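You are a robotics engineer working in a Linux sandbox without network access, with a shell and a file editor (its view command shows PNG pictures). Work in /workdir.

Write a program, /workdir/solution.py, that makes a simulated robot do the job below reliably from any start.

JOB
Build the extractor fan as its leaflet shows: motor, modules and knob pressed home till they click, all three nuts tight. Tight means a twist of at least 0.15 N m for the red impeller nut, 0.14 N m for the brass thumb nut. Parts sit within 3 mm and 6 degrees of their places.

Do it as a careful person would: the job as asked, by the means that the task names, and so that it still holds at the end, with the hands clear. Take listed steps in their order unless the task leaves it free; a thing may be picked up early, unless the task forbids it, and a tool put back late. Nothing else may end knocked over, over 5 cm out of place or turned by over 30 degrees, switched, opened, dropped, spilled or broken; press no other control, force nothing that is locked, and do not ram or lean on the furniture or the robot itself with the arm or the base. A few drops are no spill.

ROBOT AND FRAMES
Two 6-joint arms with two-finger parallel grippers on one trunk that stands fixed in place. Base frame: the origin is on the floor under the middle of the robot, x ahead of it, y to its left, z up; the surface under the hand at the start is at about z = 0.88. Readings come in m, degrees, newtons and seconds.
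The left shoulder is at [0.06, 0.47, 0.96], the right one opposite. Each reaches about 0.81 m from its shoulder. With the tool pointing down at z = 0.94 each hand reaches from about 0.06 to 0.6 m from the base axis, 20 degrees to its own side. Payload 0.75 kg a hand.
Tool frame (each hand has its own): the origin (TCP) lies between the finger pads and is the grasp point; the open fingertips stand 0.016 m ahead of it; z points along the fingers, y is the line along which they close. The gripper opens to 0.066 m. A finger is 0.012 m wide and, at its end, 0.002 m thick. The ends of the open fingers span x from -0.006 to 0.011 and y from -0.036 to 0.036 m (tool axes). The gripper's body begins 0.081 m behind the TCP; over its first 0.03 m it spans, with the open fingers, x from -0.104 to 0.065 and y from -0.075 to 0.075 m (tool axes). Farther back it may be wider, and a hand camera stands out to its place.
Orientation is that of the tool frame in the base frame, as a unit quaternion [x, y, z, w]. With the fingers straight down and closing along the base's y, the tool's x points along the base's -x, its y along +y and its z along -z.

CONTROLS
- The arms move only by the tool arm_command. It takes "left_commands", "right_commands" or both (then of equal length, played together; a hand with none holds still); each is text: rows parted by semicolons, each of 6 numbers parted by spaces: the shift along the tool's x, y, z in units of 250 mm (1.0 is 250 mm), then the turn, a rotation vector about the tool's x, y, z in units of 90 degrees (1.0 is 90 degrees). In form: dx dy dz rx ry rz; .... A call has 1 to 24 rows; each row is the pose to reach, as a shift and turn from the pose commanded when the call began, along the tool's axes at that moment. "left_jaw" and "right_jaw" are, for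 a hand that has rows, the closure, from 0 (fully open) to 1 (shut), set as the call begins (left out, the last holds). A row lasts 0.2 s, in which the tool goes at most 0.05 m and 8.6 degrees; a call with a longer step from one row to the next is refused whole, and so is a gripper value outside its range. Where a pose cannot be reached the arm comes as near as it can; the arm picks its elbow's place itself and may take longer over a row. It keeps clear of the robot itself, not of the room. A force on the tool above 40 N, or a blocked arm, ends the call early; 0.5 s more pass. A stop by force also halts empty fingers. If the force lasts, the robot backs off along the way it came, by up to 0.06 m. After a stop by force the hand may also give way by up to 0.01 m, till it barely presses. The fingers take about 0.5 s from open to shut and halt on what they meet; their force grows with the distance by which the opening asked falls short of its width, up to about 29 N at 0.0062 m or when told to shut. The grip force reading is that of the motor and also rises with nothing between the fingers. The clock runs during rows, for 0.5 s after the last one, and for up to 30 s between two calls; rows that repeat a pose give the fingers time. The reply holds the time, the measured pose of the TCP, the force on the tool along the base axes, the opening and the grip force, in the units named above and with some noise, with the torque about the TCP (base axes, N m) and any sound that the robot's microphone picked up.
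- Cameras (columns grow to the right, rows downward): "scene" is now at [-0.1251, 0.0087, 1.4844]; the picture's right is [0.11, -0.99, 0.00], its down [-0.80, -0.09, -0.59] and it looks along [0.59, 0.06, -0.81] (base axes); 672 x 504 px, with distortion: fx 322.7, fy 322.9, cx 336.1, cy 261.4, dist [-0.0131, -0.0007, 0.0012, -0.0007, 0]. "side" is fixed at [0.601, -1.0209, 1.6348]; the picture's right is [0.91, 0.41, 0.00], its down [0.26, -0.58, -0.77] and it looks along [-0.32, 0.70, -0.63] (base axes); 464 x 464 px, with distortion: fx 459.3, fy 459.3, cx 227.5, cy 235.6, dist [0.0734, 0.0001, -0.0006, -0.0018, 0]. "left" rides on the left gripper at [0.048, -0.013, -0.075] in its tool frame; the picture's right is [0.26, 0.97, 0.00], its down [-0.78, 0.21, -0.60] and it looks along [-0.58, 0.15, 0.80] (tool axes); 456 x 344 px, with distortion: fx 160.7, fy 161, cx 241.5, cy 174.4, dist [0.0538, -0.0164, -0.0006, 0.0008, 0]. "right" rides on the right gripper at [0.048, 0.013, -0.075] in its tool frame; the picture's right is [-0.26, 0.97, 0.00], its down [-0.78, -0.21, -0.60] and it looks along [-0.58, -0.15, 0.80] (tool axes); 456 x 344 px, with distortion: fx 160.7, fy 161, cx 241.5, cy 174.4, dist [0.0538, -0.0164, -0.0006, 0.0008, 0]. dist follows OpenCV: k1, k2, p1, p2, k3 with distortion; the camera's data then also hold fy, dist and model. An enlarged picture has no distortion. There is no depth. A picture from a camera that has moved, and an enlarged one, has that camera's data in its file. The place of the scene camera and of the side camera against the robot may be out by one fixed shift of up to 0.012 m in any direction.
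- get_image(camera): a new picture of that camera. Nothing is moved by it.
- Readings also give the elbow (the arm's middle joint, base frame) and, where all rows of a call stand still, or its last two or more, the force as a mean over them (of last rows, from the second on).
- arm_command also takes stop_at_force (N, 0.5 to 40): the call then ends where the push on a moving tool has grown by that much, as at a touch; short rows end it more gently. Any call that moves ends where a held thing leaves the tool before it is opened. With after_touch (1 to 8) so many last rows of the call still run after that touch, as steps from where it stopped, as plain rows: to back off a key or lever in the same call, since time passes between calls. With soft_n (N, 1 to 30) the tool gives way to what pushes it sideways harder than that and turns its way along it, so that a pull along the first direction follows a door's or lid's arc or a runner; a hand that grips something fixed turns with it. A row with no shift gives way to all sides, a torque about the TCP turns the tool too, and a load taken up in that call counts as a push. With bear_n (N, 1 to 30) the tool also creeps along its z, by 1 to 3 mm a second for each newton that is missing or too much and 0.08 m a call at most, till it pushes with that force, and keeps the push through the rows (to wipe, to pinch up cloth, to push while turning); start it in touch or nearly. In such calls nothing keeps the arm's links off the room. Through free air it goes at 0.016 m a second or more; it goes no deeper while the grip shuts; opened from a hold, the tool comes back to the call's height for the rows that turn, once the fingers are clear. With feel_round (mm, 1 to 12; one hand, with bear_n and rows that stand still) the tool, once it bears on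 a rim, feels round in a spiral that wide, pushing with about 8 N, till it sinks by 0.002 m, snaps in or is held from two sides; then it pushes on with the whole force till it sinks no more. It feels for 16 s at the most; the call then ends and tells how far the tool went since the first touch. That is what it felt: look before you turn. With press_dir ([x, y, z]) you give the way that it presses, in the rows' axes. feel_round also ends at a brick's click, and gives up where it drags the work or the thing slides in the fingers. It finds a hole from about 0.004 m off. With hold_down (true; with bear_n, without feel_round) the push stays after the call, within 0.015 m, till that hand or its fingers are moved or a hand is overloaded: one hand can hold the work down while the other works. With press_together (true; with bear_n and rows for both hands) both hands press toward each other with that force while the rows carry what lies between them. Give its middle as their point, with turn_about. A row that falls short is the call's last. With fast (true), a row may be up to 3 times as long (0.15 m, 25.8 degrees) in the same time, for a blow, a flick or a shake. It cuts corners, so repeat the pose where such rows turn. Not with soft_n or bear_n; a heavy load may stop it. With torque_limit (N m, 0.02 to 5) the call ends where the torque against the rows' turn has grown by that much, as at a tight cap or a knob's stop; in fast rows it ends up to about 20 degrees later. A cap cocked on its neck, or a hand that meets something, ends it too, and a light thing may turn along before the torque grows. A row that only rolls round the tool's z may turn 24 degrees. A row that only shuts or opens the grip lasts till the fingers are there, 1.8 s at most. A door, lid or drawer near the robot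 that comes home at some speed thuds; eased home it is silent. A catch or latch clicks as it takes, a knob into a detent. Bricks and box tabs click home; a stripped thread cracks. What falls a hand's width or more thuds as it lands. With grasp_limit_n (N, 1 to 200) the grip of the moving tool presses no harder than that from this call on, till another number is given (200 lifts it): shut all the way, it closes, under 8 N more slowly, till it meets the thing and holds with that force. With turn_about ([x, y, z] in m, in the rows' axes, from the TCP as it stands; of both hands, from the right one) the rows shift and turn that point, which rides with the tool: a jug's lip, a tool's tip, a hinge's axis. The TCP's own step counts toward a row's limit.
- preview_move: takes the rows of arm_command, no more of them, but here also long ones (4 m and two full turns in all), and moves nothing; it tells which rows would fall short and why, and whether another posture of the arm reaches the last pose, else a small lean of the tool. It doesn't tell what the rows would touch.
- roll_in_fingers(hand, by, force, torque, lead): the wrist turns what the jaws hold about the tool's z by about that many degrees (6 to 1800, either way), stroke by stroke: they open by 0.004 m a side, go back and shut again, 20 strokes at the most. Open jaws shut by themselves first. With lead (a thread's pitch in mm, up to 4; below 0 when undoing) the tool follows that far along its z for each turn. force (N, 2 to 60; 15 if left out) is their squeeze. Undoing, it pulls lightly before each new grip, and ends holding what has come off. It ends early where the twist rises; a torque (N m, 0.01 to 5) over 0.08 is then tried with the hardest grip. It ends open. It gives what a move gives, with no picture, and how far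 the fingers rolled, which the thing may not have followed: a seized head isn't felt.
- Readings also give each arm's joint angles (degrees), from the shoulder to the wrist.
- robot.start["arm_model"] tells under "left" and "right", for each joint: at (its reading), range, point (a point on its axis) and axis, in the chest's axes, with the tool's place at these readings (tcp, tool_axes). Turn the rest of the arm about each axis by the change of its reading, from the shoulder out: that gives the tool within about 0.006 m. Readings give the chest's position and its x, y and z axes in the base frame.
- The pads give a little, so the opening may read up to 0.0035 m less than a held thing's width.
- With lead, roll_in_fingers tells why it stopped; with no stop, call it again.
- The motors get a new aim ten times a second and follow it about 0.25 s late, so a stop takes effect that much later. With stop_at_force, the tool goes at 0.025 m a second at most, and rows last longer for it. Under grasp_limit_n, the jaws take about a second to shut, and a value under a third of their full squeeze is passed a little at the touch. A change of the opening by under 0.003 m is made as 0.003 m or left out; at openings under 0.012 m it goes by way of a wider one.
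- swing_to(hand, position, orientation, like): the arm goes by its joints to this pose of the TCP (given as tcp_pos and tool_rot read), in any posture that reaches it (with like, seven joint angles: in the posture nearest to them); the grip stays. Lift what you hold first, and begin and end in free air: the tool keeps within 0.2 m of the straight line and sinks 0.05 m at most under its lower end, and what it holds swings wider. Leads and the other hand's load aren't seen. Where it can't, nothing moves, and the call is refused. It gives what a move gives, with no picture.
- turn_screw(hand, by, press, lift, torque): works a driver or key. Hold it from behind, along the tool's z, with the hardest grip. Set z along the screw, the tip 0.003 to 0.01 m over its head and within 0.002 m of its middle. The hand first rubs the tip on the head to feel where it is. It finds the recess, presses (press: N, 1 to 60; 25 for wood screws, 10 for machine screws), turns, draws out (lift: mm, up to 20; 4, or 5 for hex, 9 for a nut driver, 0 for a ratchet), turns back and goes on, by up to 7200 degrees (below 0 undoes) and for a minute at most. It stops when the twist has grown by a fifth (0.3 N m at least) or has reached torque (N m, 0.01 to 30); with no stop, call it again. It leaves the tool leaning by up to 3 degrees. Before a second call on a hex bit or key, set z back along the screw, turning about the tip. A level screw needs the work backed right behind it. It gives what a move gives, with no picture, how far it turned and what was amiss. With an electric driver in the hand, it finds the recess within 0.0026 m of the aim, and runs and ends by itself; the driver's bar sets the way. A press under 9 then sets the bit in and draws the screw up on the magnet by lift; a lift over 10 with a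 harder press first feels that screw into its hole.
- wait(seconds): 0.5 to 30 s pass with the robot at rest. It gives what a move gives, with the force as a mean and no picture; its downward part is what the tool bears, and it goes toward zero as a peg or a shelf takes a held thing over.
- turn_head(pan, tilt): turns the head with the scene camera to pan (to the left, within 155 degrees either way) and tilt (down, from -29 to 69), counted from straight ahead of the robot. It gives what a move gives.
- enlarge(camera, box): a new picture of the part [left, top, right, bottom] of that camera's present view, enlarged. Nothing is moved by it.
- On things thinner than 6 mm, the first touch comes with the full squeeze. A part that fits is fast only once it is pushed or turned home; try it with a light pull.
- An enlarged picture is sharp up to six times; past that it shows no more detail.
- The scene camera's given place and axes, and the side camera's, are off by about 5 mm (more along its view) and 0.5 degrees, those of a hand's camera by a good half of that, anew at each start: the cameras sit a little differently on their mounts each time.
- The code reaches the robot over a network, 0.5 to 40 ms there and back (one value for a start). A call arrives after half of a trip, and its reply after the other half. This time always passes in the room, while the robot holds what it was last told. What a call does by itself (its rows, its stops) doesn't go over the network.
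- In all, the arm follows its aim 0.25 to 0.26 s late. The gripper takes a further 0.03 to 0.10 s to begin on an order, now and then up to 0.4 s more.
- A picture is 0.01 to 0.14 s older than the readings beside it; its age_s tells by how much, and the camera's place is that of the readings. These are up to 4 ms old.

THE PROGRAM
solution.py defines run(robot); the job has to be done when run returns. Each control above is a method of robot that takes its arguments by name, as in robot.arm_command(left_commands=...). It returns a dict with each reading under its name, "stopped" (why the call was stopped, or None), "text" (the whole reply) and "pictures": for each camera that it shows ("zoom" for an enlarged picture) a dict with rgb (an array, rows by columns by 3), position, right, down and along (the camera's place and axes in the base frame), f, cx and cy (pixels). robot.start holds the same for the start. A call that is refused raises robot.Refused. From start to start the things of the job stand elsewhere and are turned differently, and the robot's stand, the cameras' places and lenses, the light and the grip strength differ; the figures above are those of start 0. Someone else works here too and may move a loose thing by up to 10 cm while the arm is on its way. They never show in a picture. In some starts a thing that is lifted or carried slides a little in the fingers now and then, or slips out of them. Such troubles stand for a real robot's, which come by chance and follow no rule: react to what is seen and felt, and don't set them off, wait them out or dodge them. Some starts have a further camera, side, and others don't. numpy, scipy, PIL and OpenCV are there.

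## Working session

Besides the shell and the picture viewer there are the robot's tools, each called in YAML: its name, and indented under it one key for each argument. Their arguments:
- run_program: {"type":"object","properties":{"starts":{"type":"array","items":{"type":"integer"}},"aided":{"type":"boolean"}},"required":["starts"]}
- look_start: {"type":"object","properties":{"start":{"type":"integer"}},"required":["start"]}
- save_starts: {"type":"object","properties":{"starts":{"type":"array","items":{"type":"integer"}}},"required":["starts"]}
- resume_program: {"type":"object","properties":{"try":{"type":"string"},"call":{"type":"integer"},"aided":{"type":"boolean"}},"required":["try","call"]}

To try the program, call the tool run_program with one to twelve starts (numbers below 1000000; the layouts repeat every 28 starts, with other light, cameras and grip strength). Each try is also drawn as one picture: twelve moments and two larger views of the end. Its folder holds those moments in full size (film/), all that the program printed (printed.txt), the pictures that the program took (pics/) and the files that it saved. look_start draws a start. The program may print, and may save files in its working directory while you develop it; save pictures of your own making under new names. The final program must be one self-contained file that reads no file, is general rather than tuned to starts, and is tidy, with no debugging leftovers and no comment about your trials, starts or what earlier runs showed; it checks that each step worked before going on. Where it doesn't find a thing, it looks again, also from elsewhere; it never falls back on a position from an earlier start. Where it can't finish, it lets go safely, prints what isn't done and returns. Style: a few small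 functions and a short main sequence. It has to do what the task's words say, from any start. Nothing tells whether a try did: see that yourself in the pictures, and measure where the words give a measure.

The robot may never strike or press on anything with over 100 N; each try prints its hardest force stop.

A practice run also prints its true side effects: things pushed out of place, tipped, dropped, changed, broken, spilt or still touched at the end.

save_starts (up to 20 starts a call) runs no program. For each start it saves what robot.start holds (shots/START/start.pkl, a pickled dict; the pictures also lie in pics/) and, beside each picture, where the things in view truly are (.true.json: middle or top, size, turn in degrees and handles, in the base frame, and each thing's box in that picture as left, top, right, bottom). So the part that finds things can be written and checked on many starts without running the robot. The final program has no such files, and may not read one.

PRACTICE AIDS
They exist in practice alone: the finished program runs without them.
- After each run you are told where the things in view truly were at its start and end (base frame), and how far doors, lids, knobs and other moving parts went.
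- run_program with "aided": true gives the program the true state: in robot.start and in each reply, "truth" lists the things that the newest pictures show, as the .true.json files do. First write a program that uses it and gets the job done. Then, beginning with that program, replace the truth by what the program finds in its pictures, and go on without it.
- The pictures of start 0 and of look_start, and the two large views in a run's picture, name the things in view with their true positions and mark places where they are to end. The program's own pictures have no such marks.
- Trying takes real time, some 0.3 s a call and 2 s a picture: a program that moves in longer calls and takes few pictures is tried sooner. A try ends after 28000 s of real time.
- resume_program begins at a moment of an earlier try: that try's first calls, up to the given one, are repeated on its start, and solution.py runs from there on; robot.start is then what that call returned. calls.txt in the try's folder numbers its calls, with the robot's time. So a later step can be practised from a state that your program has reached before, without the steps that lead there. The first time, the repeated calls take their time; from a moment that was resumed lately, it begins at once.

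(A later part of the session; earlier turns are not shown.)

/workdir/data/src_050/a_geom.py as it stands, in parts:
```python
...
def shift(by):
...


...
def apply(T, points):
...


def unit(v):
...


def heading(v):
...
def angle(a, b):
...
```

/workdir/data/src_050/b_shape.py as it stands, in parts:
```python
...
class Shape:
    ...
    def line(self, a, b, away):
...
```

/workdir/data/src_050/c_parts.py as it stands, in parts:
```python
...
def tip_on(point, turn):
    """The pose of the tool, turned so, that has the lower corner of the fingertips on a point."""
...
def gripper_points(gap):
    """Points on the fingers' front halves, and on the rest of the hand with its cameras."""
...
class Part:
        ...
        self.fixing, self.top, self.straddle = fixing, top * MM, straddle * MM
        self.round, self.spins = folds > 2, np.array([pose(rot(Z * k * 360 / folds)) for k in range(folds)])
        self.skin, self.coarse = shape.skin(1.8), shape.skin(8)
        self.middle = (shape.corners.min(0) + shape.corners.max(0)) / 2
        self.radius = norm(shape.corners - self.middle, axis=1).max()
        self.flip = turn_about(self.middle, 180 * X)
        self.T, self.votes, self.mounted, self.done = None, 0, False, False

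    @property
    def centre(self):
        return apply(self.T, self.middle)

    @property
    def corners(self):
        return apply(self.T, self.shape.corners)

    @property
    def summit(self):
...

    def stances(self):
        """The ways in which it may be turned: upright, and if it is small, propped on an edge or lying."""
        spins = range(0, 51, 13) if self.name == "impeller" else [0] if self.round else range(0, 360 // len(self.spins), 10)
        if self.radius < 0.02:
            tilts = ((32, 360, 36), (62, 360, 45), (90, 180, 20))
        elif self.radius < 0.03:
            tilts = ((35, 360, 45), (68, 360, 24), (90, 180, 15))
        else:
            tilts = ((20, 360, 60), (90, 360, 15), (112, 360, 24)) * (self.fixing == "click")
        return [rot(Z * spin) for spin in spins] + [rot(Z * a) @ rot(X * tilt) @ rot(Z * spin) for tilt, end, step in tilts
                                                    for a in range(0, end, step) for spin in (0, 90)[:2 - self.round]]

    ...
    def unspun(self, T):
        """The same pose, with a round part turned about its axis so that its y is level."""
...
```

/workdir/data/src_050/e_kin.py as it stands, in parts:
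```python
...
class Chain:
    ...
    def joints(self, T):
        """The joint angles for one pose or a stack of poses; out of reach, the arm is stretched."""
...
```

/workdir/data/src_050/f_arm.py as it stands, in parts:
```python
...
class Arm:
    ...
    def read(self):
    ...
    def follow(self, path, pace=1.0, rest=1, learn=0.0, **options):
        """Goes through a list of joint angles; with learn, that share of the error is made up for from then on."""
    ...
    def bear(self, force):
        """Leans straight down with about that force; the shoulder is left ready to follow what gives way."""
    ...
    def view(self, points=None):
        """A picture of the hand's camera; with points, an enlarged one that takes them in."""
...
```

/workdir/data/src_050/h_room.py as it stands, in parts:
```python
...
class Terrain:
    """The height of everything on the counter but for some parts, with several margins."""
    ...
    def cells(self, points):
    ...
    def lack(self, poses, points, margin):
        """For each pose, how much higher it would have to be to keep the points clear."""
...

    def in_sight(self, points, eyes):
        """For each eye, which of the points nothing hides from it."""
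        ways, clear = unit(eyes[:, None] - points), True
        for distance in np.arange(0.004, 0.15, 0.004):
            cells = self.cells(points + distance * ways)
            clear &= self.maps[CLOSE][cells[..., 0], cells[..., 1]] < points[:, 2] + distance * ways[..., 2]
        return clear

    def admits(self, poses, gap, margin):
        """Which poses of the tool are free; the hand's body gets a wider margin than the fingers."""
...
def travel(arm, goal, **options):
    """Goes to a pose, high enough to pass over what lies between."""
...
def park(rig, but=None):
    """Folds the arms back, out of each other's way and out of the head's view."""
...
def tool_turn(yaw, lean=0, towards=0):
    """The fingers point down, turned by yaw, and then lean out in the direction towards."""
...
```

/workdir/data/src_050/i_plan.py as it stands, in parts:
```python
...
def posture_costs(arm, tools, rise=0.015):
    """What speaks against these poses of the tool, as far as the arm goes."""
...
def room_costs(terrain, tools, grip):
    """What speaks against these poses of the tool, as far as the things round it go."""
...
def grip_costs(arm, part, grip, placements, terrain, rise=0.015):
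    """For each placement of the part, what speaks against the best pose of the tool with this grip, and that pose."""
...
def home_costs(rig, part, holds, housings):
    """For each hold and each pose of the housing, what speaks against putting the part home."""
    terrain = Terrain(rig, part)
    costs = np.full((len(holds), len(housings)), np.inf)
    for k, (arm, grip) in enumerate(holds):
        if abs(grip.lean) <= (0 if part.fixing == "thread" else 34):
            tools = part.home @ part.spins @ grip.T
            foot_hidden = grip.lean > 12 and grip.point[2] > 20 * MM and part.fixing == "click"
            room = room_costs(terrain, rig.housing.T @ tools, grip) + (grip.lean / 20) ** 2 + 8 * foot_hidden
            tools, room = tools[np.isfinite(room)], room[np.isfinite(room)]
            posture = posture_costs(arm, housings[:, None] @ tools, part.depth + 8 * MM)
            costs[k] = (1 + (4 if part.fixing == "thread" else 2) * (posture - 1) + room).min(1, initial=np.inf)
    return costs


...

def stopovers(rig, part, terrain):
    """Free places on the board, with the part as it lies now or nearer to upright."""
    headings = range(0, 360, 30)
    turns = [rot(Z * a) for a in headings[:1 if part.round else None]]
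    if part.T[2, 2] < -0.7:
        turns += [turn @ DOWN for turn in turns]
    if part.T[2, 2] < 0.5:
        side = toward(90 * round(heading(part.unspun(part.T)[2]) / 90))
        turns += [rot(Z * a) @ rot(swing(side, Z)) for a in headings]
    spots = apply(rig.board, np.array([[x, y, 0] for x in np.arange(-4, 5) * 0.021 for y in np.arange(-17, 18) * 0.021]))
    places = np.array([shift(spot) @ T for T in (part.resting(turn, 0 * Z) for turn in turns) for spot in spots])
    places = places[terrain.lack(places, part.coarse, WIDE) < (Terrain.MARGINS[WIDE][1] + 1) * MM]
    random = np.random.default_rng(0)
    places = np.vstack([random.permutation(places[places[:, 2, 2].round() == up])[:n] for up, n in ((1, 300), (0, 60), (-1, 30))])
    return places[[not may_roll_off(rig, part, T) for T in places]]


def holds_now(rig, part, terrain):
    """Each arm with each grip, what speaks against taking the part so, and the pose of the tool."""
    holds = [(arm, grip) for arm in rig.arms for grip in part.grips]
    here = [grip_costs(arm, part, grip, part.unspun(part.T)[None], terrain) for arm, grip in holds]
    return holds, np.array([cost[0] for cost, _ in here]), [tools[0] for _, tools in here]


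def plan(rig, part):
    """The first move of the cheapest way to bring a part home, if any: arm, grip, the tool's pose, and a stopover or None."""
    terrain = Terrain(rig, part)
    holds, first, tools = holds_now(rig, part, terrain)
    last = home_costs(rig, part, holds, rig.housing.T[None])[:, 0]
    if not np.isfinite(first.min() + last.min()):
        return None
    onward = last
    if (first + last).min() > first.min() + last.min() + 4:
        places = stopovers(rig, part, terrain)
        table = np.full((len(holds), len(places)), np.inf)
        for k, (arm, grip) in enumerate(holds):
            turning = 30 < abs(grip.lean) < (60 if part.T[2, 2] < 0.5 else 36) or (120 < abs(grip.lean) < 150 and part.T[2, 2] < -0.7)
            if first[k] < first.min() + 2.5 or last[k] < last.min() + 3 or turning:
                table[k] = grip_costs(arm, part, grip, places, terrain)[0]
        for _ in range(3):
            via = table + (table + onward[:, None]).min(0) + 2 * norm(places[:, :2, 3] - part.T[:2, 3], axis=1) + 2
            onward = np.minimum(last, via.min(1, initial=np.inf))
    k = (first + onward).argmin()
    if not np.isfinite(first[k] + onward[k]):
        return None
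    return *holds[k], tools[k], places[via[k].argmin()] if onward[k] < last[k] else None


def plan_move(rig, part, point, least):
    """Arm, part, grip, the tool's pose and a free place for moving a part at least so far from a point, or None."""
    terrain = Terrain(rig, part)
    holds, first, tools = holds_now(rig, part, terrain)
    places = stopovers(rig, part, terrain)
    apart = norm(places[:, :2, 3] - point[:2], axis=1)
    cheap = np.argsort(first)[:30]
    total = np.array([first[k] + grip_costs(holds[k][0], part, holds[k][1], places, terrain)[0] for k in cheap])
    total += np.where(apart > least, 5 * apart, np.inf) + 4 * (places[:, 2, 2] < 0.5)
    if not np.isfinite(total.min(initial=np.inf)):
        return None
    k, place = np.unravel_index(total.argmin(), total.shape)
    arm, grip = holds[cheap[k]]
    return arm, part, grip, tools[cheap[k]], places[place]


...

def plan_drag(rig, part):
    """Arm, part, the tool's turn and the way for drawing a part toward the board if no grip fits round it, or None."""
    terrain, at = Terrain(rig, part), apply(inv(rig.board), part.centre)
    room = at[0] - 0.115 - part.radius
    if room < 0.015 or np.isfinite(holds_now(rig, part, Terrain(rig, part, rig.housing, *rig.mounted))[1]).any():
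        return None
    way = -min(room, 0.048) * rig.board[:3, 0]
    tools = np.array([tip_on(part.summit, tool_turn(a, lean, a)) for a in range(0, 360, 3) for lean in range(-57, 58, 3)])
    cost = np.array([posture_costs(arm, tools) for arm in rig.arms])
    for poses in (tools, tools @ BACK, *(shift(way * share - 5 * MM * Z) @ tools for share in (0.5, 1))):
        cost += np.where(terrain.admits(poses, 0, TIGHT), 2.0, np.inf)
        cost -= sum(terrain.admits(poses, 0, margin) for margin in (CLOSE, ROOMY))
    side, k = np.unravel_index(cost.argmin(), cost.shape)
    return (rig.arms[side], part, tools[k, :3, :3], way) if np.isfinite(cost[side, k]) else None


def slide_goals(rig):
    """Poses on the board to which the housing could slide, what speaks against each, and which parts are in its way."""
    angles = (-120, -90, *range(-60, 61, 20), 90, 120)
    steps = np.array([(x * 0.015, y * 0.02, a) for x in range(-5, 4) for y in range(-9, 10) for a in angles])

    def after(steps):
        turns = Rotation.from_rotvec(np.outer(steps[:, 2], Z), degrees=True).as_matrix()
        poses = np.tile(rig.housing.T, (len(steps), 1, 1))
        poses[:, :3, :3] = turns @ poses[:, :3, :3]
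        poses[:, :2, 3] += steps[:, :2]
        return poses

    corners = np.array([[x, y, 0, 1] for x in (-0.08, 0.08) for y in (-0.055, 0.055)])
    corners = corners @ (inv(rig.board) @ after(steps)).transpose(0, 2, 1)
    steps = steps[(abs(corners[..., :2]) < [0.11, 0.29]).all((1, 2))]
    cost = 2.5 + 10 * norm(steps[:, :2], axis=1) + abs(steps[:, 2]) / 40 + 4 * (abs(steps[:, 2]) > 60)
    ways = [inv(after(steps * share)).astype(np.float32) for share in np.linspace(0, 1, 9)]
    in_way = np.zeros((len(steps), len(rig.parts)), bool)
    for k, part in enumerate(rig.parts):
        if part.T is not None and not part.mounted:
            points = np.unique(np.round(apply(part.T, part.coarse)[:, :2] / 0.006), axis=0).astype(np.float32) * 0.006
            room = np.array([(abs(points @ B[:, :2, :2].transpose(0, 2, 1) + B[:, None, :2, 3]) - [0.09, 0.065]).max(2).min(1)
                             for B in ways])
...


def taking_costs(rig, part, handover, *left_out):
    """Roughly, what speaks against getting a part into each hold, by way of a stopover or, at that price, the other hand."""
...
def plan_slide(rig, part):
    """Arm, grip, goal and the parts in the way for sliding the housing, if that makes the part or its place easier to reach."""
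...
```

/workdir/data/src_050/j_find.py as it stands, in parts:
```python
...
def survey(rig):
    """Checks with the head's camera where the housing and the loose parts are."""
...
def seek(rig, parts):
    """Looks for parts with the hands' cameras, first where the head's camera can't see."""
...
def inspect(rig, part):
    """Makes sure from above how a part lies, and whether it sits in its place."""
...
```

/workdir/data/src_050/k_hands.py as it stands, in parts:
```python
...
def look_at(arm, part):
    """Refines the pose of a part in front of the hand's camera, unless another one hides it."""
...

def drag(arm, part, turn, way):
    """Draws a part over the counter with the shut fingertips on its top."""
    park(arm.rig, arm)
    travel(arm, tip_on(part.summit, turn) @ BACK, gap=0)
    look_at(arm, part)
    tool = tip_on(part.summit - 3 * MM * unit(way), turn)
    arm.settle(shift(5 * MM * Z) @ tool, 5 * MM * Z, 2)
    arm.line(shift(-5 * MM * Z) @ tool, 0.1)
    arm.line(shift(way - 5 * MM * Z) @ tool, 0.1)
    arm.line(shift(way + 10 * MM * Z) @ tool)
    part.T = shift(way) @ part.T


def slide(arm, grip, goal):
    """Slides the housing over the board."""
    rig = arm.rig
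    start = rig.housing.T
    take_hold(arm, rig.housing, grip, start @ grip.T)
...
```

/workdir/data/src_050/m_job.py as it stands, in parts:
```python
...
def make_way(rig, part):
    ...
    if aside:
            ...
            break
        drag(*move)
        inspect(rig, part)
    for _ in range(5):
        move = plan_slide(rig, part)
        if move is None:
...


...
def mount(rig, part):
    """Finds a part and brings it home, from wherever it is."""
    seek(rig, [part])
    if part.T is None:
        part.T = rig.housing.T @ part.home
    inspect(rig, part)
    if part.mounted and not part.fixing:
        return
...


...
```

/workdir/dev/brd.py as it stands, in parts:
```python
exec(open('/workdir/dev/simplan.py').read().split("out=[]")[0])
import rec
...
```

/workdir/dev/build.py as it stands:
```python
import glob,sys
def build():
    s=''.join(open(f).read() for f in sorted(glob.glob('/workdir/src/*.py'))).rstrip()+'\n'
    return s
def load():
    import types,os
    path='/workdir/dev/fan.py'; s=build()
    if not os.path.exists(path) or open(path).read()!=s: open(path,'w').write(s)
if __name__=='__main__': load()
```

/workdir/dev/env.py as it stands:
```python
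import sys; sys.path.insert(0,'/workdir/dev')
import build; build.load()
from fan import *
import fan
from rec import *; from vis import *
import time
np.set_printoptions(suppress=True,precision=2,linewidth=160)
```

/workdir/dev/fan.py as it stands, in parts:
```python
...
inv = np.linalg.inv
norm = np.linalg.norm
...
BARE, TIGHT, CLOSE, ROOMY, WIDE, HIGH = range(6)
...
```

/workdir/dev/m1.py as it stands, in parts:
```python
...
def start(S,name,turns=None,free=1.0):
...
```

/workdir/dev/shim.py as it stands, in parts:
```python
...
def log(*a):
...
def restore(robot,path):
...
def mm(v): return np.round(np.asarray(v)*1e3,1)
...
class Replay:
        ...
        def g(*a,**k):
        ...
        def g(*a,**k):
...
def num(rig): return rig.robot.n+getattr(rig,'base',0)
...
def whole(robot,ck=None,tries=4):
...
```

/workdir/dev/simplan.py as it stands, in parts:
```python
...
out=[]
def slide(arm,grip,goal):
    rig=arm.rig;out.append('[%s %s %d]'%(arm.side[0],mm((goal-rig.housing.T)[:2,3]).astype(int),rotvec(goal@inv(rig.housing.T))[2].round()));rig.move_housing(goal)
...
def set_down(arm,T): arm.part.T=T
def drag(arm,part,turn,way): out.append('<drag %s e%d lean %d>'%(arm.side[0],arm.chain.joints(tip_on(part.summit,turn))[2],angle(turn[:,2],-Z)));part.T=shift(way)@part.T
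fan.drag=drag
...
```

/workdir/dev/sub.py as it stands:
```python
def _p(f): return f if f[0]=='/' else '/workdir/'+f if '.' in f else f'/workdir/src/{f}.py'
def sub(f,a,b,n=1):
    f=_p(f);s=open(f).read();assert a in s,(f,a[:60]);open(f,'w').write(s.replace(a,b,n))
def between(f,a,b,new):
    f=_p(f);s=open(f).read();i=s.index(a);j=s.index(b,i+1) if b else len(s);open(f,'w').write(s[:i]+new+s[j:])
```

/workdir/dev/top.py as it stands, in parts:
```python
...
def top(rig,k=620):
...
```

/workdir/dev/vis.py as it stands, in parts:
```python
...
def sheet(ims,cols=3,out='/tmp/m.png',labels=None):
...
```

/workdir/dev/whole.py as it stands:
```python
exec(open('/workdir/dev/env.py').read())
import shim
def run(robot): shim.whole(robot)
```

```bash
cd /workdir && cp runs/051_start76/ck_0214.pkl data/cks/ck_0214_l20.pkl && cp runs/051_start73/ck_0383.pkl data/cks/ck_0383_l17.pkl && ls runs/051_start78/ck* runs/051_start81/ck* runs/051_start73/ck* | tr '\n' ' ' | sed 's#runs/051_start##g' && cat > /tmp/h.py <<'E'
exec(open('/workdir/dev/env.py').read())
import shim
def load(f):
    class R: start=None
    reply=pickle.load(open(f,'rb')).reply;rig=shim.restore(R,f);rig.reply=reply;return rig
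E
cat > /tmp/t.py <<'E'
exec(open('/tmp/h.py').read())
rig=load('/workdir/data/cks/ck_0214_l20.pkl');p=rig.parts[3];p.T=shift([0.738,-0.1884,0.8874]-p.centre)@p.T
print(apply(inv(rig.board),p.centre),rig.board[:3,3])
ter=Terrain(rig,p);arm=rig.arms[1]
tips,body=gripper_points(0)
for name,target in (('hook',p.summit+[0.015,0,-0.001]),('top',p.summit+[0.003,0,0])):
    par=np.array([(a,l,r) for a in range(-20,41,3) for l in range(36,73,3) for r in range(-180,180,10)])
    tools=np.array([tip_on(target,tool_turn(a+r,l,a)) for a,l,r in par])
    q=arm.chain.joints(tools);ok=ter.admits(tools,0,TIGHT)&(q[:,4]>12)
    k=np.flatnonzero(ok);k=k[np.argsort(-q[k,2])][:8]
    print(name,ok.sum())
    for i in k:
        P=apply(tools[i],tips)-target;P=P[norm(P,axis=1)>0.02]
        print(par[i],q[i].round(),'slope %.0f'%np.degrees(np.arcsin((P[:,2]/norm(P,axis=1)).min())),ter.admits(tools[i][None],0,CLOSE))
E
python /tmp/t.py
```

```text
73/ck_0051.pkl 73/ck_0117.pkl 73/ck_0175.pkl 73/ck_0234.pkl 73/ck_0383.pkl 78/ck_0055.pkl 78/ck_0106.pkl 78/ck_0161.pkl 78/ck_0221.pkl 78/ck_0361.pkl 78/ck_0432.pkl 78/ck_0510.pkl 78/ck_0544.pkl 78/ck_0595.pkl 78/ck_0784.pkl 78/ck_0937.pkl 78/ck_0963.pkl 81/ck_0051.pkl 81/ck_0104.pkl 81/ck_0158.pkl 81/ck_0197.pkl 81/ck_0336.pkl 81/ck_0390.pkl 81/ck_0504.pkl 81/ck_0543.pkl 81/ck_0609.pkl 81/ck_0799.pkl 81/ck_0991.pkl 81/ck_1100.pkl [ 0.25 -0.2  -0.  ] [0.48 0.01 0.89]
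hook 247
[ 1 63  0] [ 29.  57.  46. -59.  29.  69.] slope 14 [False]
[  1  57 -90] [ 28.  57.  44. -44.  33. 145.] slope 5 [False]
[-2 63  0] [ 30.  59.  43. -59.  33.  70.] slope 14 [False]
[ 1 60  0] [ 29.  58.  42. -49.  32.  59.] slope 17 [False]
[ 1 60 10] [ 29.  59.  42. -49.  32.  49.] slope 13 [False]
[ -2  57 -90] [ 29.  59.  41. -46.  36. 148.] slope 5 [False]
[ 4 57  0] [ 27.  58.  41. -39.  32.  47.] slope 19 [False]
[   1   57 -100] [ 29.  59.  40. -43.  35. 154.] slope 6 [False]
top 1090
[ 4 63  0] [ 29.  53.  55. -63.  24.  73.] slope 14 [False]
[ 1 63  0] [ 29.  54.  52. -64.  28.  74.] slope 14 [False]
[  4  60 -20] [ 28.  53.  52. -53.  26.  82.] slope 10 [False]
[   7   57 -120] [ 27.  53.  52. -42.  26. 171.] slope 3 [False]
[  4  60 -10] [ 28.  54.  52. -52.  27.  72.] slope 13 [False]
[ 4 60  0] [ 28.  54.  51. -52.  27.  62.] slope 17 [False]
[  1  60 -30] [ 29.  54.  51. -55.  30.  96.] slope 8 [False]
[  1  60 -20] [ 29.  55.  50. -54.  30.  85.] slope 10 [False]
```

```bash
cd /workdir && cp /tmp/h.py dev/h.py && cat > /tmp/t.py <<'E'
exec(open('/workdir/dev/h.py').read())
import top
rig=load('/workdir/data/cks/ck_0383_l17.pkl');p=rig.parts[4];print(mm(p.centre));p.T=shift([0.551,-0.289,0.898]-p.centre)@p.T
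holds,first,tools=holds_now(rig,p,Terrain(rig,p));last=home_costs(rig,p,holds,rig.housing.T[None])[:,0]
print(first.min(),last.min())
goals,cost,inw=slide_goals(rig);h,f=taking_costs(rig,p,60);tot=cost+(f+home_costs(rig,p,h,goals)).min(0);print(len(goals),np.isfinite(tot).sum(),np.sort(tot)[:5])
grips=np.array([g.T for g in rig.housing.grips]);room=room_costs(Terrain(rig),rig.housing.T@grips,rig.housing.grips[0])
for a in rig.arms:
    c=room+posture_costs(a,rig.housing.T@grips);print(a.side,[(tuple(mm(g.point)[:2].astype(int).tolist()),g.lean,round(x,1)) for g,x in zip(rig.housing.grips,c.tolist()) if np.isfinite(x)])
print([(h[0].side[0],h[1].lean,int(h[1].point[2]*1e3),int(h[1].width*1e3),round(x,1)) for h,x in zip(holds,last.tolist()) if np.isfinite(x)])
print([(h[0].side[0],h[1].lean,int(h[1].point[2]*1e3),int(h[1].width*1e3),round(x,1)) for h,x in zip(holds,first.tolist()) if np.isfinite(x)])
print(plan(rig,p),plan_slide(rig,p))
sheet([top.top(rig,1000)],1)
E
python /tmp/t.py | cut -c1-600; grep -E "humidity" runs/051_start73/log.txt | grep -v "rec " | head -8 | cut -c1-130
```

```text
#46 36 locate True humidity module [385   2 898] up [ 1.   -0.03  0.05] v1.6
#246 286 plan_move humidity module: right lean 90 to [ 571.6 -280.1  898. ] up [-0.9 -0.5  0. ]
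#248 294 look_at r humidity module 0.59 c0.62 n=235 at [386.    2.2 898.2] up [ 1.   -0.04  0.01]
#250 296 look_at r humidity module 0.60 c0.76 n=185 at [386.5   2.3 898.6] up [ 1.   -0.04  0.02]
#264 316 look_at r humidity module 0.55 c0.66 n=237 at [ 553.  -289.7  898.9] up [-0.87 -0.5  -0.01]
#394 505 inspect humidity module [ 552 -289  898] up [-0.87 -0.5   0.  ] v6.1 m0 [0.58 0.59]
#394 505 TROUBLE mount there is no way to bring the humidity module home 0.43
PRINT there is no way to bring the humidity module home; trying againTraceback (most recent call last):
  File "/tmp/t.py", line 3, in <module>
    rig=load('/workdir/data/cks/ck_0383_l17.pkl');p=rig.parts[4];print(mm(p.centre));p.T=shift([0.551,-0.289,0.898]-p.centre)@p.T
                                                                       ^^
NameError: name 'mm' is not defined. Did you mean: 'MM'?
```

View /tmp/m.png

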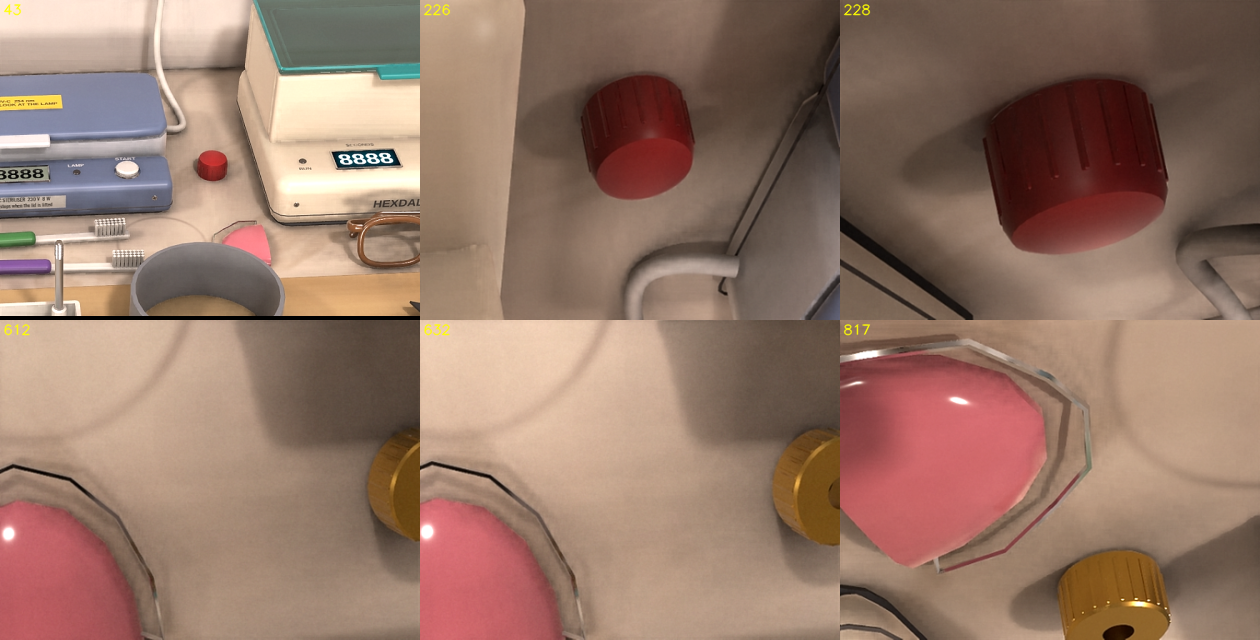

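```bash
cd /workdir && echo "from shim import mm" >> dev/h.py && python /tmp/t.py | cut -c1-600
```

```text
[ 553.  -289.7  898.9]
2.9206372643991836 10.455961707384022
391 351 [14.72 15.08 15.41 15.65 15.67]
left [((-88, 25), 34, 6.8)]
right [((45, -63), -24, 6.3), ((45, -63), -12, 6.2), ((45, -63), 0, 6.3), ((45, -63), -12, 10.7), ((45, -63), 0, 6.3), ((45, -63), 12, 6.2), ((45, -63), 24, 6.4), ((45, 63), -34, 10.9), ((88, -25), -34, 6.6), ((88, -25), -24, 6.5), ((88, -25), -12, 9.2), ((88, -25), 12, 8.3), ((88, -25), 24, 6.5), ((88, -25), 34, 6.7), ((88, 0), -34, 6.7), ((88, 0), -24, 7.1), ((88, 0), 24, 6.9), ((88, 0), 34, 6.7), ((88, 25), -34, 6.9), ((88, 25), -24, 9.8), ((88, 25), 24, 8.7), ((88, 25), 34, 6.9)]
[('r', -34, 33, 18, 12.4), ('r', -24, 33, 18, 15.8), ('r', 24, 33, 18, 24.9), ('r', -24, 33, 28, 10.5)]
[('r', 90, 21, 43, 7.2), ('r', 90, 21, 43, 3.4), ('r', 90, 21, 43, 3.4), ('r', 90, 21, 43, 7.5), ('r', 90, 21, 43, 7.5), ('r', 90, 21, 43, 7.9), ('r', 90, 21, 43, 2.9), ('r', 90, 21, 43, 8.4)]
(<fan.Arm object at 0x7f7cab57b230>, <fan.Grip object at 0x7f7ca8c1a3d0>, array([[ 0.45, -0.87,  0.22,  0.55],
       [-0.79, -0.5 , -0.36, -0.29],
       [ 0.42, -0.01, -0.91,  0.91],
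       [ 0.  ,  0.  ,  0.  ,  1.  ]]), array([[-0.5 ,  0.  ,  0.87,  0.39],
       [-0.87, -0.  , -0.5 , -0.18],
       [ 0.  , -1.  ,  0.  ,  0.9 ],
       [ 0.  ,  0.  ,  0.  ,  1.  ]])) None
```

View /tmp/m.png

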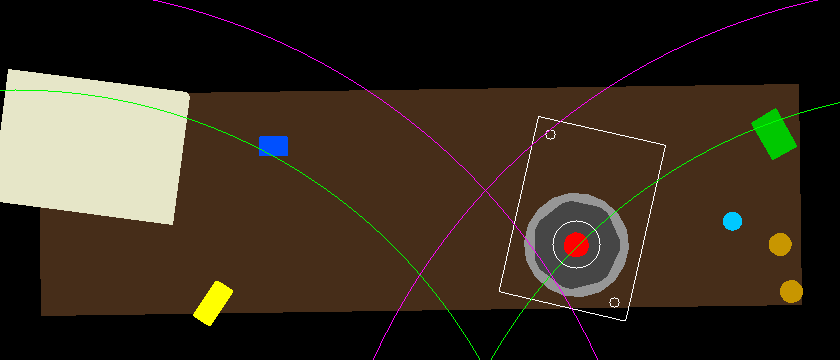

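```bash
cd /workdir && cat > /tmp/t.py <<'E'
exec(open('/workdir/dev/h.py').read())
rig=load('/workdir/data/cks/ck_0383_l17.pkl');p=rig.parts[4];print(p.T,rig.board[:3,3],rig.leaflet[:3,3],heading(rig.board[:3,0]))
ter=Terrain(rig,p);arm=rig.arms[1]
for g in p.grips:
    if g.lean in(90,46,-46) and g.width<.04:
        T=p.T@p.spins@g.T;c=posture_costs(arm,T)
        for t,x in zip(T,c):
            if np.isfinite(x): print(g.lean,mm(g.point)[2],g.width,round(x,1),[mm(ter.lack(t[None],pts,TIGHT)) for pts in gripper_points(round(g.ajar,3))])
E
python /tmp/t.py; sed -n '/^#246 286 plan_move/,/^#264/p' runs/051_start73/log.txt | cut -c1-120
```

```text
[[-0.5   0.   -0.87  0.57]
 [ 0.87  0.   -0.5  -0.28]
 [-0.   -1.   -0.01  0.9 ]
 [ 0.    0.    0.    1.  ]] [0.49 0.07 0.89] [ 0.49 -0.34  0.89] 0.7862601926725611
90 23.0 0.028 1.1 [array([-4.9], dtype=float32), array([183.8], dtype=float32)]
90 10.0 0.028 1.5 [array([-5.], dtype=float32), array([129.8], dtype=float32)]
90 33.0 0.028 1.1 [array([199.2], dtype=float32), array([200.1], dtype=float32)]
#246 286 plan_move humidity module: right lean 90 to [ 571.6 -280.1  898. ] up [-0.9 -0.5  0. ]
#248 294 look_at r humidity module 0.59 c0.62 n=235 at [386.    2.2 898.2] up [ 1.   -0.04  0.01]
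   settle [ 0.8 -0.7 -1.2] in 1
#250 296 look_at r humidity module 0.60 c0.76 n=185 at [386.5   2.3 898.6] up [ 1.   -0.04  0.02]
   settle [1.1 0.5 0.6] in 1
#252 299 take_hold gap 42.3
#255 302 look_in_hand 0.57 n=162 gap 42.3 [ 0.8 -0.2  0.8] mm [-1.8 -0.9 -0.7] deg
#258 310 look_in_hand 0.49 n=163 gap 42.3 [ 0.9 -0.4  0.8] mm [-1.9 -0.8 -0.7] deg
#264 316 look_at r humidity module 0.55 c0.66 n=237 at [ 553.  -289.7  898.9] up [-0.87 -0.5  -0.01]
```

```bash
cd /workdir && python - <<'E'
exec(open('dev/sub.py').read())
sub('i_plan','def stopovers(rig, part, terrain):','def stopovers(rig, part, terrain, effort=1):')
sub('i_plan','''    places = np.vstack([random.permutation(places[places[:, 2, 2].round() == up])[:n] for up, n in ((1, 300), (0, 60), (-1, 30))])
''','''    places = np.vstack([random.permutation(places[places[:, 2, 2].round() == up])[:count * effort]
                        for up, count in ((1, 300), (0, 60), (-1, 30))])
''')
sub('i_plan','def plan(rig, part):','def plan(rig, part, effort=1):')
sub('i_plan','''        places = stopovers(rig, part, terrain)
        table''','''        places = stopovers(rig, part, terrain, effort)
        table''')
sub('i_plan','''    if not np.isfinite(first[k] + onward[k]):
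        return None
''','''    if not np.isfinite(first[k] + onward[k]):
        return plan(rig, part, 5) if effort == 1 else None
''')
sub('i_plan','''    total += np.where(apart > least, 5 * apart, np.inf) + 4 * (places[:, 2, 2] < 0.5)
''','''    hemmed_in = np.isinf(total[np.isfinite(first[cheap])]).sum(0) / max(np.isfinite(first[cheap]).sum(), 1)
    total += np.where(apart > least, 5 * apart, np.inf) + 4 * (places[:, 2, 2] < 0.5) + 5 * hemmed_in
''')
between('i_plan','def plan_drag','def slide_goals','''def plan_drag(rig, part):
    """Arm, part, the tool's turn and the way for drawing a part toward the board if no grip fits round it, or None."""
    room = apply(inv(rig.board), part.centre)[0] - 0.115 - part.radius
    if room < 0.015 or np.isfinite(holds_now(rig, part, Terrain(rig, part, rig.housing, *rig.mounted))[1]).any():
        return None
    terrain, way = Terrain(rig, part), -min(room, 0.048) * rig.board[:3, 0]
    tools = np.array([tip_on(part.behind(way), tool_turn(a, lean, a)) for a in range(0, 360, 2) for lean in range(-58, 59, 2)])
    cost = np.array([posture_costs(arm, tools, 8 * MM) for arm in rig.arms]) + 3 * tools[:, 2, 2]
    for poses in (tools, tools @ BACK, *(shift(way * share - 4 * MM * Z) @ tools for share in (0.5, 1))):
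        k = np.flatnonzero(np.isfinite(cost).any(0))
        cost[:, k] += np.where(terrain.admits(poses[k], 0, TIGHT), 0, np.inf)
        cost[:, k] -= sum(0.25 * terrain.admits(poses[k], 0, margin) for margin in (CLOSE, ROOMY))
    side, k = np.unravel_index(cost.argmin(), cost.shape)
    return (rig.arms[side], part, tools[k, :3, :3], way) if np.isfinite(cost[side, k]) else None


''')
between('k_hands','def drag','def slide','''def drag(arm, part, turn, way):
    """Draws a part over the counter, with the shut fingertips hooked over its far edge."""
    park(arm.rig, arm)
    travel(arm, tip_on(part.behind(way), turn) @ BACK, gap=0)
    look_at(arm, part)
    tool = tip_on(part.behind(way), turn)
    arm.line(shift(10 * MM * Z) @ tool, 0.15, learn=0.5)
    arm.line(shift(-3 * MM * Z) @ tool, 0.1)
    for _ in range(3):
        if (arm.T - tool)[2, 3] > -2 * MM:
            arm.bear(4)
    arm.follow([arm.chain.joints(shift(way * share - 6 * MM * Z) @ tool) for share in np.linspace(0.05, 1, 12)], 0.1)
    arm.line(shift(way + 10 * MM * Z) @ tool)
    part.T = shift(way) @ part.T


''')
between('c_parts','''    @property
    def summit''','    def stances','''    def behind(self, way):
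        """The point just behind its top, if it is to go that way."""
        rear = ((self.centre - self.corners) @ unit(way)).max()
        return np.array([*self.centre[:2], self.corners[:, 2].max()]) - unit(way) * (rear + 4 * MM)

''')
sub('m_job','''        drag(*move)
        inspect(rig, part)
''','''        drag(*move)
        survey(rig)
        track_down(rig, part)
''')
sub('m_job','''    seek(rig, [part])
    if part.T is None:
        part.T = rig.housing.T @ part.home
    inspect(rig, part)
''','''    track_down(rig, part)
''')
s=open('src/j_find.py').read().rstrip()+'''


def track_down(rig, part):
    """Inspects a part, after seeking it if it is lost. One that is nowhere else may be in its place."""
    seek(rig, [part])
    if part.T is None:
        part.T = rig.housing.T @ part.home
    inspect(rig, part)


'''
open('src/j_find.py','w').write(s)
sub('dev/simplan.py','tip_on(part.summit,turn)','tip_on(part.behind(way),turn)')
sub('dev/simplan.py',"angle(turn[:,2],-Z)))","angle(turn[:,2],-Z))+'h%d'%heading(turn[:,2]))")
E
grep -n summit src/*; cat > /tmp/t.py <<'E'
exec(open('/workdir/dev/h.py').read())
rig=load('/workdir/data/cks/ck_0214_l20.pkl');p=rig.parts[3]
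for c in ([0.738,-0.1884,0.8874],[0.733,-0.190,0.887],[0.738,-0.193,0.885]):
    p.T=shift(c-p.centre)@p.T;t=time.time();m=plan_drag(rig,p)
    print(m and (m[0].chain.joints(tip_on(p.behind(m[3]),m[2])).round(),angle(m[2][:,2],-Z),heading(m[2][:,2])),time.time()-t)
rig=load('/workdir/runs/051_start73/ck_0234.pkl');p=rig.parts[4];m=plan_slide(rig,rig.parts[3]);print([o.name for o in m[3]])
r=plan_move(rig,p,m[2][:3,3],0.125+p.radius);print(r[0].side,r[2].lean,r[4])
E
python /tmp/t.py & python dev/simplan.py 22 | cut -c1-400; wait
```

```text
(array([ 29.,  60.,  37., -44.,  36.,  54.]), np.float64(58.00000000000001), np.float64(-3.508354649267438e-15)) 0.635983943939209
(array([ 27.,  57.,  42., -38.,  33.,  47.]), np.float64(55.99999999999999), np.float64(4.000000000000003)) 0.6248960494995117
(array([ 28.,  61.,  35., -39.,  38.,  49.]), np.float64(56.0), np.float64(-3.508354649267438e-15)) 0.6147902011871338
['humidity module']
right 90 [[ 0.5   0.   -0.87  0.57]
 [-0.87  0.   -0.5  -0.28]
 [ 0.    1.    0.    0.9 ]
 [ 0.    0.    0.    1.  ]]
22 64s | duct: r0 0.46 | moto_: l-54 r0 0.46 | impe: r0 0.46 | red : r24 r0 0.46 | humi_: l-90 l-40 r-12 0.54 | capa_: [r [-15 -80] 0] r-110 r40 r0 0.42 | time: r-24 0.45 | cove: l-12 r0 0.41 | bras: <drag r e84 lean 42>h-11 r-12! r0 0.50 | bras: r0 0.32 | knob: r0 0.45
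```

```bash
cd /workdir && cat > solution.py <<'E'
exec(open('/workdir/dev/env.py').read())
import shim
def run(robot):
    class Stop(BaseException): pass
    f=fan.fetch
    def fetch(rig,part):
        f(rig,part);print('fetched',part.name);raise Stop
    fan.fetch=fetch
    d=fan.drag
    def drag(arm,part,turn,way):
        shim.log('#%d drag'%shim.num(arm.rig),angle(turn[:,2],-Z),heading(turn[:,2]));d(arm,part,turn,way);arm.view()
    fan.drag=drag
    c=robot.start['clock']
    try: shim.whole(robot,ck='051_start76/ck_0214*' if c<300 else '051_start78/ck_0595*',tries=2)
    except Stop: pass
E
```

```text
(no output)
```

resume_program:
  try: "051_start76"
  call: 214
  aided: true

```text
start 76: the program ran to its end; ended at 344 s after 95 calls; force stops 0; side effects: none; picture: runs/052_start76/film.png
truly, at the start (base frame, m): fan housing middle [0.482, 0.02, 0.934], turned -90.0 degrees; grey duct ring middle [0.527, -0.155, 0.913], turned -90.0 degrees; black impeller middle [0.506, -0.324, 0.903], turned 161.0 degrees; fan cover middle [0.5, 0.325, 0.922], turned -156.0 degrees; fan motor middle [0.42, -0.125, 0.92], turned -90.0 degrees; red impeller nut middle [0.737, -0.195, 0.888], turned 29.0 degrees; blue timer module middle [0.537, 0.155, 0.931], turned -90.0 degrees; green humidity module middle [0.356, -0.018, 0.892], turned -90.0 degrees; yellow capacitor middle [0.392, 0.088, 0.899], turned 2.0 degrees; brass thumb nut middle [0.361, -0.413, 0.886], turned -176.0 degrees; brass thumb nut middle [0.361, -0.159, 0.886], turned 108.0 degrees; fan leaflet middle [0.484, -0.605, 1.013], turned -90.0 degrees; fan parts board middle [0.482, 0.01, 0.884], turned -90.0 degrees; tooth mug middle [0.644, 0.165, 0.928], turned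 0.0 degrees; silver bangle middle [0.644, -0.49, 0.884], turned 0.0 degrees; toothbrush middle [0.621, -0.035, 0.888], turned -92.0 degrees
truly, at the end (base frame, m): fan housing middle [0.476, -0.136, 0.934], turned -89.0 degrees; grey duct ring middle [0.475, -0.109, 0.917], turned -39.0 degrees; black impeller middle [0.475, -0.109, 0.931], turned -55.0 degrees; fan cover middle [0.5, 0.325, 0.922], turned -156.0 degrees; fan motor middle [0.475, -0.109, 0.924], turned -43.0 degrees; red impeller nut middle [0.616, -0.198, 0.888], turned 30.0 degrees; blue timer module middle [0.537, 0.155, 0.931], turned -90.0 degrees; green humidity module middle [0.356, -0.018, 0.892], turned -90.0 degrees; yellow capacitor middle [0.394, 0.088, 0.899], turned 4.0 degrees; brass thumb nut middle [0.361, -0.413, 0.886], turned -176.0 degrees; brass thumb nut middle [0.361, -0.159, 0.886], turned 108.0 degrees; blue timer knob middle [0.609, -0.165, 0.887], turned -99.0 degrees; fan leaflet middle [0.484, -0.605, 1.013], turned -90.0 degrees
truly, parts that move: ultrasonic cleaner start button slides from 0 (shut) to 3 (open) mm: -0 at the start, -0 to -0 on the way, -0 at the end; counter top left drawer slides from 0 (shut) to 391 (open) mm: 0 at the start, 0 to 0 on the way, 0 at the end; ultraviolet steriliser start button slides from 0 (shut) to 3 (open) mm: -0 at the start, -0 to -0 on the way, -0 at the end; ultrasonic cleaner lid turns from 0 (shut) to 98 (open) degrees: -0 at the start, -0 to -0 on the way, -0 at the end; steriliser lid turns from 0 (shut) to 100 (open) degrees: -0 at the start, -0 to -0 on the way, -0 at the end
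there is no way to bring the red nut home
Not done: red nut, humidity module, capacitor, timer module, cover, brass nut, brass nut, knob
```

```bash
cd /workdir && grep -E "drag|inspect|TROUBLE|plan|  >" runs/052_start76/log.txt | cut -c1-130; python dev/tr.py 052_start76 "red imp,retainer,toothbrush" 0 95 | cut -c1-150 | awk 'NR<=34' | sed 's/\[[-0-9., ]*\] g/g/'; python dev/pics.py w=400 c=3 052_start76 23 45 93
```

```text
#235 251 inspect red nut [ 733 -190  887] up [0.04 0.01 1.  ] v1.1 err [-3  4 -1] t0 m0 [0.49 0.46]
#235 drag 55.99999999999999 4.000000000000003
#254 275 inspect red nut [ 695 -191  883] up [0.   0.01 1.  ] v2.1 err [ 3  5 -4] t0 m0 [0.6  0.47]
#254 drag 50.00000000000001 6.000000000000005
#273 300 inspect red nut [ 653 -192  883] up [ 0.01 -0.01  1.  ] v3.3 err [ 2  4 -4] t0 m0 [0.62 0.51]
#273 drag 37.99999999999999 28.000000000000014
#292 324 inspect red nut [ 619 -193  884] up [0.01 0.   1.  ] v4.7 err [ 3  5 -4] t0 m0 [0.62 0.55]
#292 324 TROUBLE mount there is no way to bring the red nut home 0.37
#306 337 inspect red nut [ 619 -193  884] up [0.01 0.   1.  ] v5.4 err [ 3  5 -4] t0 m0 [0.61 0.52]
#306 337 TROUBLE mount there is no way to bring the red nut home 0.28
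1 [ 737 -195  888] y29 t0 F [ 5  0 -8] g66.0
20 [ 737 -195  888] y29 t0 [ 639 -200  885] y0 t0 F [4 2 7] g66.0
22 [ 737 -195  888] y29 t0 [ 639 -200  885] y0 t0 F [5 3 6] g0.0
24 [ 737 -195  888] y29 t0 [ 639 -200  885] y0 t0 F [-30 -14   0] g0.0
25 [ 737 -195  888] y29 t0 [ 639 -200  885] y0 t0 F [10  6  4] g0.0
26 [ 694 -196  888] y29 t0 [ 639 -200  885] y0 t0 F [22 11 -4] g0.0
27 [ 693 -196  888] y29 t0 [ 639 -200  885] y0 t0 F [ 0 -2 -9] g0.0
29 [ 693 -196  888] y29 t0 F [ 4  2 -7] g0.0
39 [ 693 -196  888] y29 t0 [ 639 -200  885] y0 t0 F [-22  -8  -9] g65.6
41 [ 693 -196  888] y29 t0 [ 639 -200  885] y0 t0 F [4 2 5] g0.0
43 [ 693 -196  888] y29 t0 [ 639 -200  885] y0 t0 F [-26 -12  -1] g0.0
44 [ 693 -196  888] y29 t0 [ 639 -200  885] y0 t0 F [2 2 6] g0.0
45 [ 652 -196  888] y30 t0 [ 619 -211  885] y8 t0 [621 -35 888] y-92 t0 F [22 11 -2] g0.0
46 [ 651 -196  888] y30 t0 [ 619 -212  885] y11 t0 [621 -35 888] y-92 t0 F [ 0  0 -9] g0.0
48 [ 651 -196  888] y30 t0 F [ 4 -1 -8] g0.0
58 [ 651 -196  888] y30 t0 [ 619 -212  885] y11 t0 F [-18  -8  -4] g66.0
60 [ 651 -196  888] y30 t0 [ 619 -212  885] y11 t0 F [4 3 6] g0.0
62 [ 651 -196  888] y30 t0 [ 619 -212  885] y11 t0 F [-24  -9  -2] g0.0
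63 [ 651 -196  888] y30 t0 [ 619 -212  885] y11 t0 F [4 1 7] g0.0
64 [ 617 -197  888] y30 t0 [ 615 -231  885] y28 t0 [621 -35 888] y-92 t0 F [24  8 -1] g0.0
65 [ 616 -198  888] y30 t0 [ 615 -231  885] y28 t0 [621 -35 888] y-92 t0 F [-1  0 -8] g0.0
67 [ 616 -198  888] y30 t0 F [ 4  0 -8] g0.0
77 [ 616 -198  888] y30 t0 [ 615 -231  885] y28 t0 F [-18  -7  -3] g65.8
79 [ 616 -198  888] y30 t0 [ 615 -231  885] y28 t0 [621 -35 888] y-92 t0 F [ 5  0 -4] g58.0
80 [ 616 -198  888] y30 t0 [ 615 -231  885] y28 t0 [621 -35 888] y-92 t0 F [-17  -6  -2] g65.8
81 [ 616 -198  888] y30 t0 F [ 4  1 -8] g65.8
91 [ 616 -198  888] y30 t0 [ 615 -231  885] y28 t0 F [-18  -7  -4] g65.8
93 [ 616 -198  888] y30 t0 [ 615 -231  885] y28 t0 [621 -35 888] y-92 t0 F [ 4  0 -2] g65.0
94 [ 616 -198  888] y30 t0 [ 615 -231  885] y28 t0 [621 -35 888] y-92 t0 F [-13  -6  -3] g65.8
95 [ 616 -198  888] y30 t0 F [ 3  0 -8] g65.8
```

View /tmp/m.png

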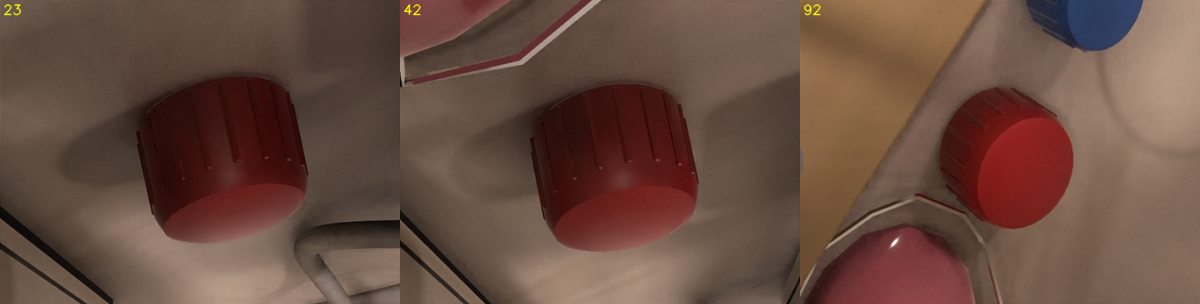

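```bash
cd /workdir && python - <<'E'
exec(open('dev/sub.py').read())
sub('h_room','''    def in_sight(self''','''    def unsunk(self, part):
        """The pose of a part, raised if it seems to reach below all that is under it."""
        ground = self.maps[BARE][tuple(self.cells(part.corners).T)].min()
        return shift(max(ground - part.corners[:, 2].min(), 0) * Z) @ part.T

    def in_sight(self''')
sub('i_plan','''    here = [grip_costs(arm, part, grip, part.unspun(part.T)[None], terrain) for arm, grip in holds]
''','''    T = part.unspun(terrain.unsunk(part))
    here = [grip_costs(arm, part, grip, T[None], terrain) for arm, grip in holds]
''')
sub('i_plan','''    terrain, way = Terrain(rig, part), -min(room, 0.048) * rig.board[:3, 0]
''','''    terrain = Terrain(rig, part)
    ways = np.outer(np.arange(0.015, 0.054, 0.003), -rig.board[:3, 0])
    free = terrain.lack(np.array([shift(way) for way in ways]) @ terrain.unsunk(part), part.coarse, CLOSE) < 4 * MM
    way = ways[max(np.cumprod(free).sum() - 1, 0)]
''')
E
cat > /tmp/t.py <<'E'
exec(open('/workdir/dev/h.py').read())
rig=load('/workdir/data/cks/ck_0214_l20.pkl');p=rig.parts[3]
for c in ([0.733,-0.190,0.887],[0.7,-0.191,0.883],[0.695,-0.191,0.883],[0.69,-0.191,0.883],[0.685,-0.191,0.883],[0.675,-0.191,0.883]):
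    p.T=shift(c-p.centre)@p.T;m=plan_drag(rig,p);h,f,t=holds_now(rig,p,Terrain(rig,p));h2,f2,t=holds_now(rig,p,Terrain(rig,p,rig.housing,*rig.mounted))
    print(c,m and mm(m[3]),f.min(),f2.min(),h[f2.argmin()][1].lean)
E
python /tmp/t.py
```

```text
[0.733, -0.19, 0.887] [-42.   -0.6  -0. ] inf inf 0
[0.7, -0.191, 0.883] [-15.   -0.2  -0. ] inf inf 0
[0.695, -0.191, 0.883] None 14.068644476115091 14.068644476115091 -46
[0.69, -0.191, 0.883] None 12.21892874833037 12.21892874833037 -46
[0.685, -0.191, 0.883] None 11.061518919931022 11.061518919931022 -46
[0.675, -0.191, 0.883] None 7.5774326558222445 7.5774326558222445 -46
```

resume_program:
  try: "051_start76"
  call: 214
  aided: true

```text
start 76: the program ran to its end; ended at 362 s after 103 calls; force stops 0; side effects: xf spinner is still touched; picture: runs/053_start76/film.png
truly, at the start (base frame, m): fan housing middle [0.482, 0.02, 0.934], turned -90.0 degrees; grey duct ring middle [0.527, -0.155, 0.913], turned -90.0 degrees; black impeller middle [0.506, -0.324, 0.903], turned 161.0 degrees; fan cover middle [0.5, 0.325, 0.922], turned -156.0 degrees; fan motor middle [0.42, -0.125, 0.92], turned -90.0 degrees; red impeller nut middle [0.737, -0.195, 0.888], turned 29.0 degrees; blue timer module middle [0.537, 0.155, 0.931], turned -90.0 degrees; green humidity module middle [0.356, -0.018, 0.892], turned -90.0 degrees; yellow capacitor middle [0.392, 0.088, 0.899], turned 2.0 degrees; brass thumb nut middle [0.361, -0.413, 0.886], turned -176.0 degrees; brass thumb nut middle [0.361, -0.159, 0.886], turned 108.0 degrees; fan leaflet middle [0.484, -0.605, 1.013], turned -90.0 degrees; fan parts board middle [0.482, 0.01, 0.884], turned -90.0 degrees; tooth mug middle [0.644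, 0.165, 0.928], turned 0.0 degrees; silver bangle middle [0.644, -0.49, 0.884], turned 0.0 degrees; toothbrush middle [0.621, -0.035, 0.888], turned -92.0 degrees
truly, at the end (base frame, m): fan housing middle [0.473, -0.191, 0.934], turned -88.0 degrees; grey duct ring middle [0.472, -0.164, 0.917], turned -38.0 degrees; black impeller middle [0.471, -0.164, 0.931], turned -54.0 degrees; fan cover middle [0.5, 0.325, 0.922], turned -156.0 degrees; fan motor middle [0.472, -0.164, 0.924], turned -41.0 degrees; red impeller nut middle [0.422, -0.059, 0.928], turned 44.0 degrees; blue timer module middle [0.537, 0.155, 0.931], turned -90.0 degrees; green humidity module middle [0.355, -0.018, 0.892], turned -90.0 degrees; yellow capacitor middle [0.394, 0.088, 0.899], turned 4.0 degrees; brass thumb nut middle [0.361, -0.413, 0.886], turned -176.0 degrees; brass thumb nut middle [0.361, -0.159, 0.886], turned 108.0 degrees; fan parts board middle [0.482, 0.01, 0.884], turned -90.0 degrees; toothbrush middle [0.621, -0.035, 0.888], turned -92.0 degrees; toothbrush middle [0.654, -0.025, 0.888], turned -88.0 degrees; dental retainer middle [0.639, -0.2, 0.885], turned 0.0 degrees; tooth mug middle [0.644, 0.165, 0.928], turned 0.0 degrees
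truly, parts that move: ultraviolet steriliser start button slides from 0 (shut) to 3 (open) mm: -0 at the start, -0 to -0 on the way, -0 at the end; ultrasonic cleaner lid turns from 0 (shut) to 98 (open) degrees: -0 at the start, -0 to -0 on the way, -0 at the end
fetched red nut
```

```bash
cd /workdir && cp dev/whole.py solution.py && rm -rf data/src_050 && cp -r src data/src_054; rm -rf runs/04[0-9]_*/pics runs/04[0-9]_*/film
```

```text
(no output)
```

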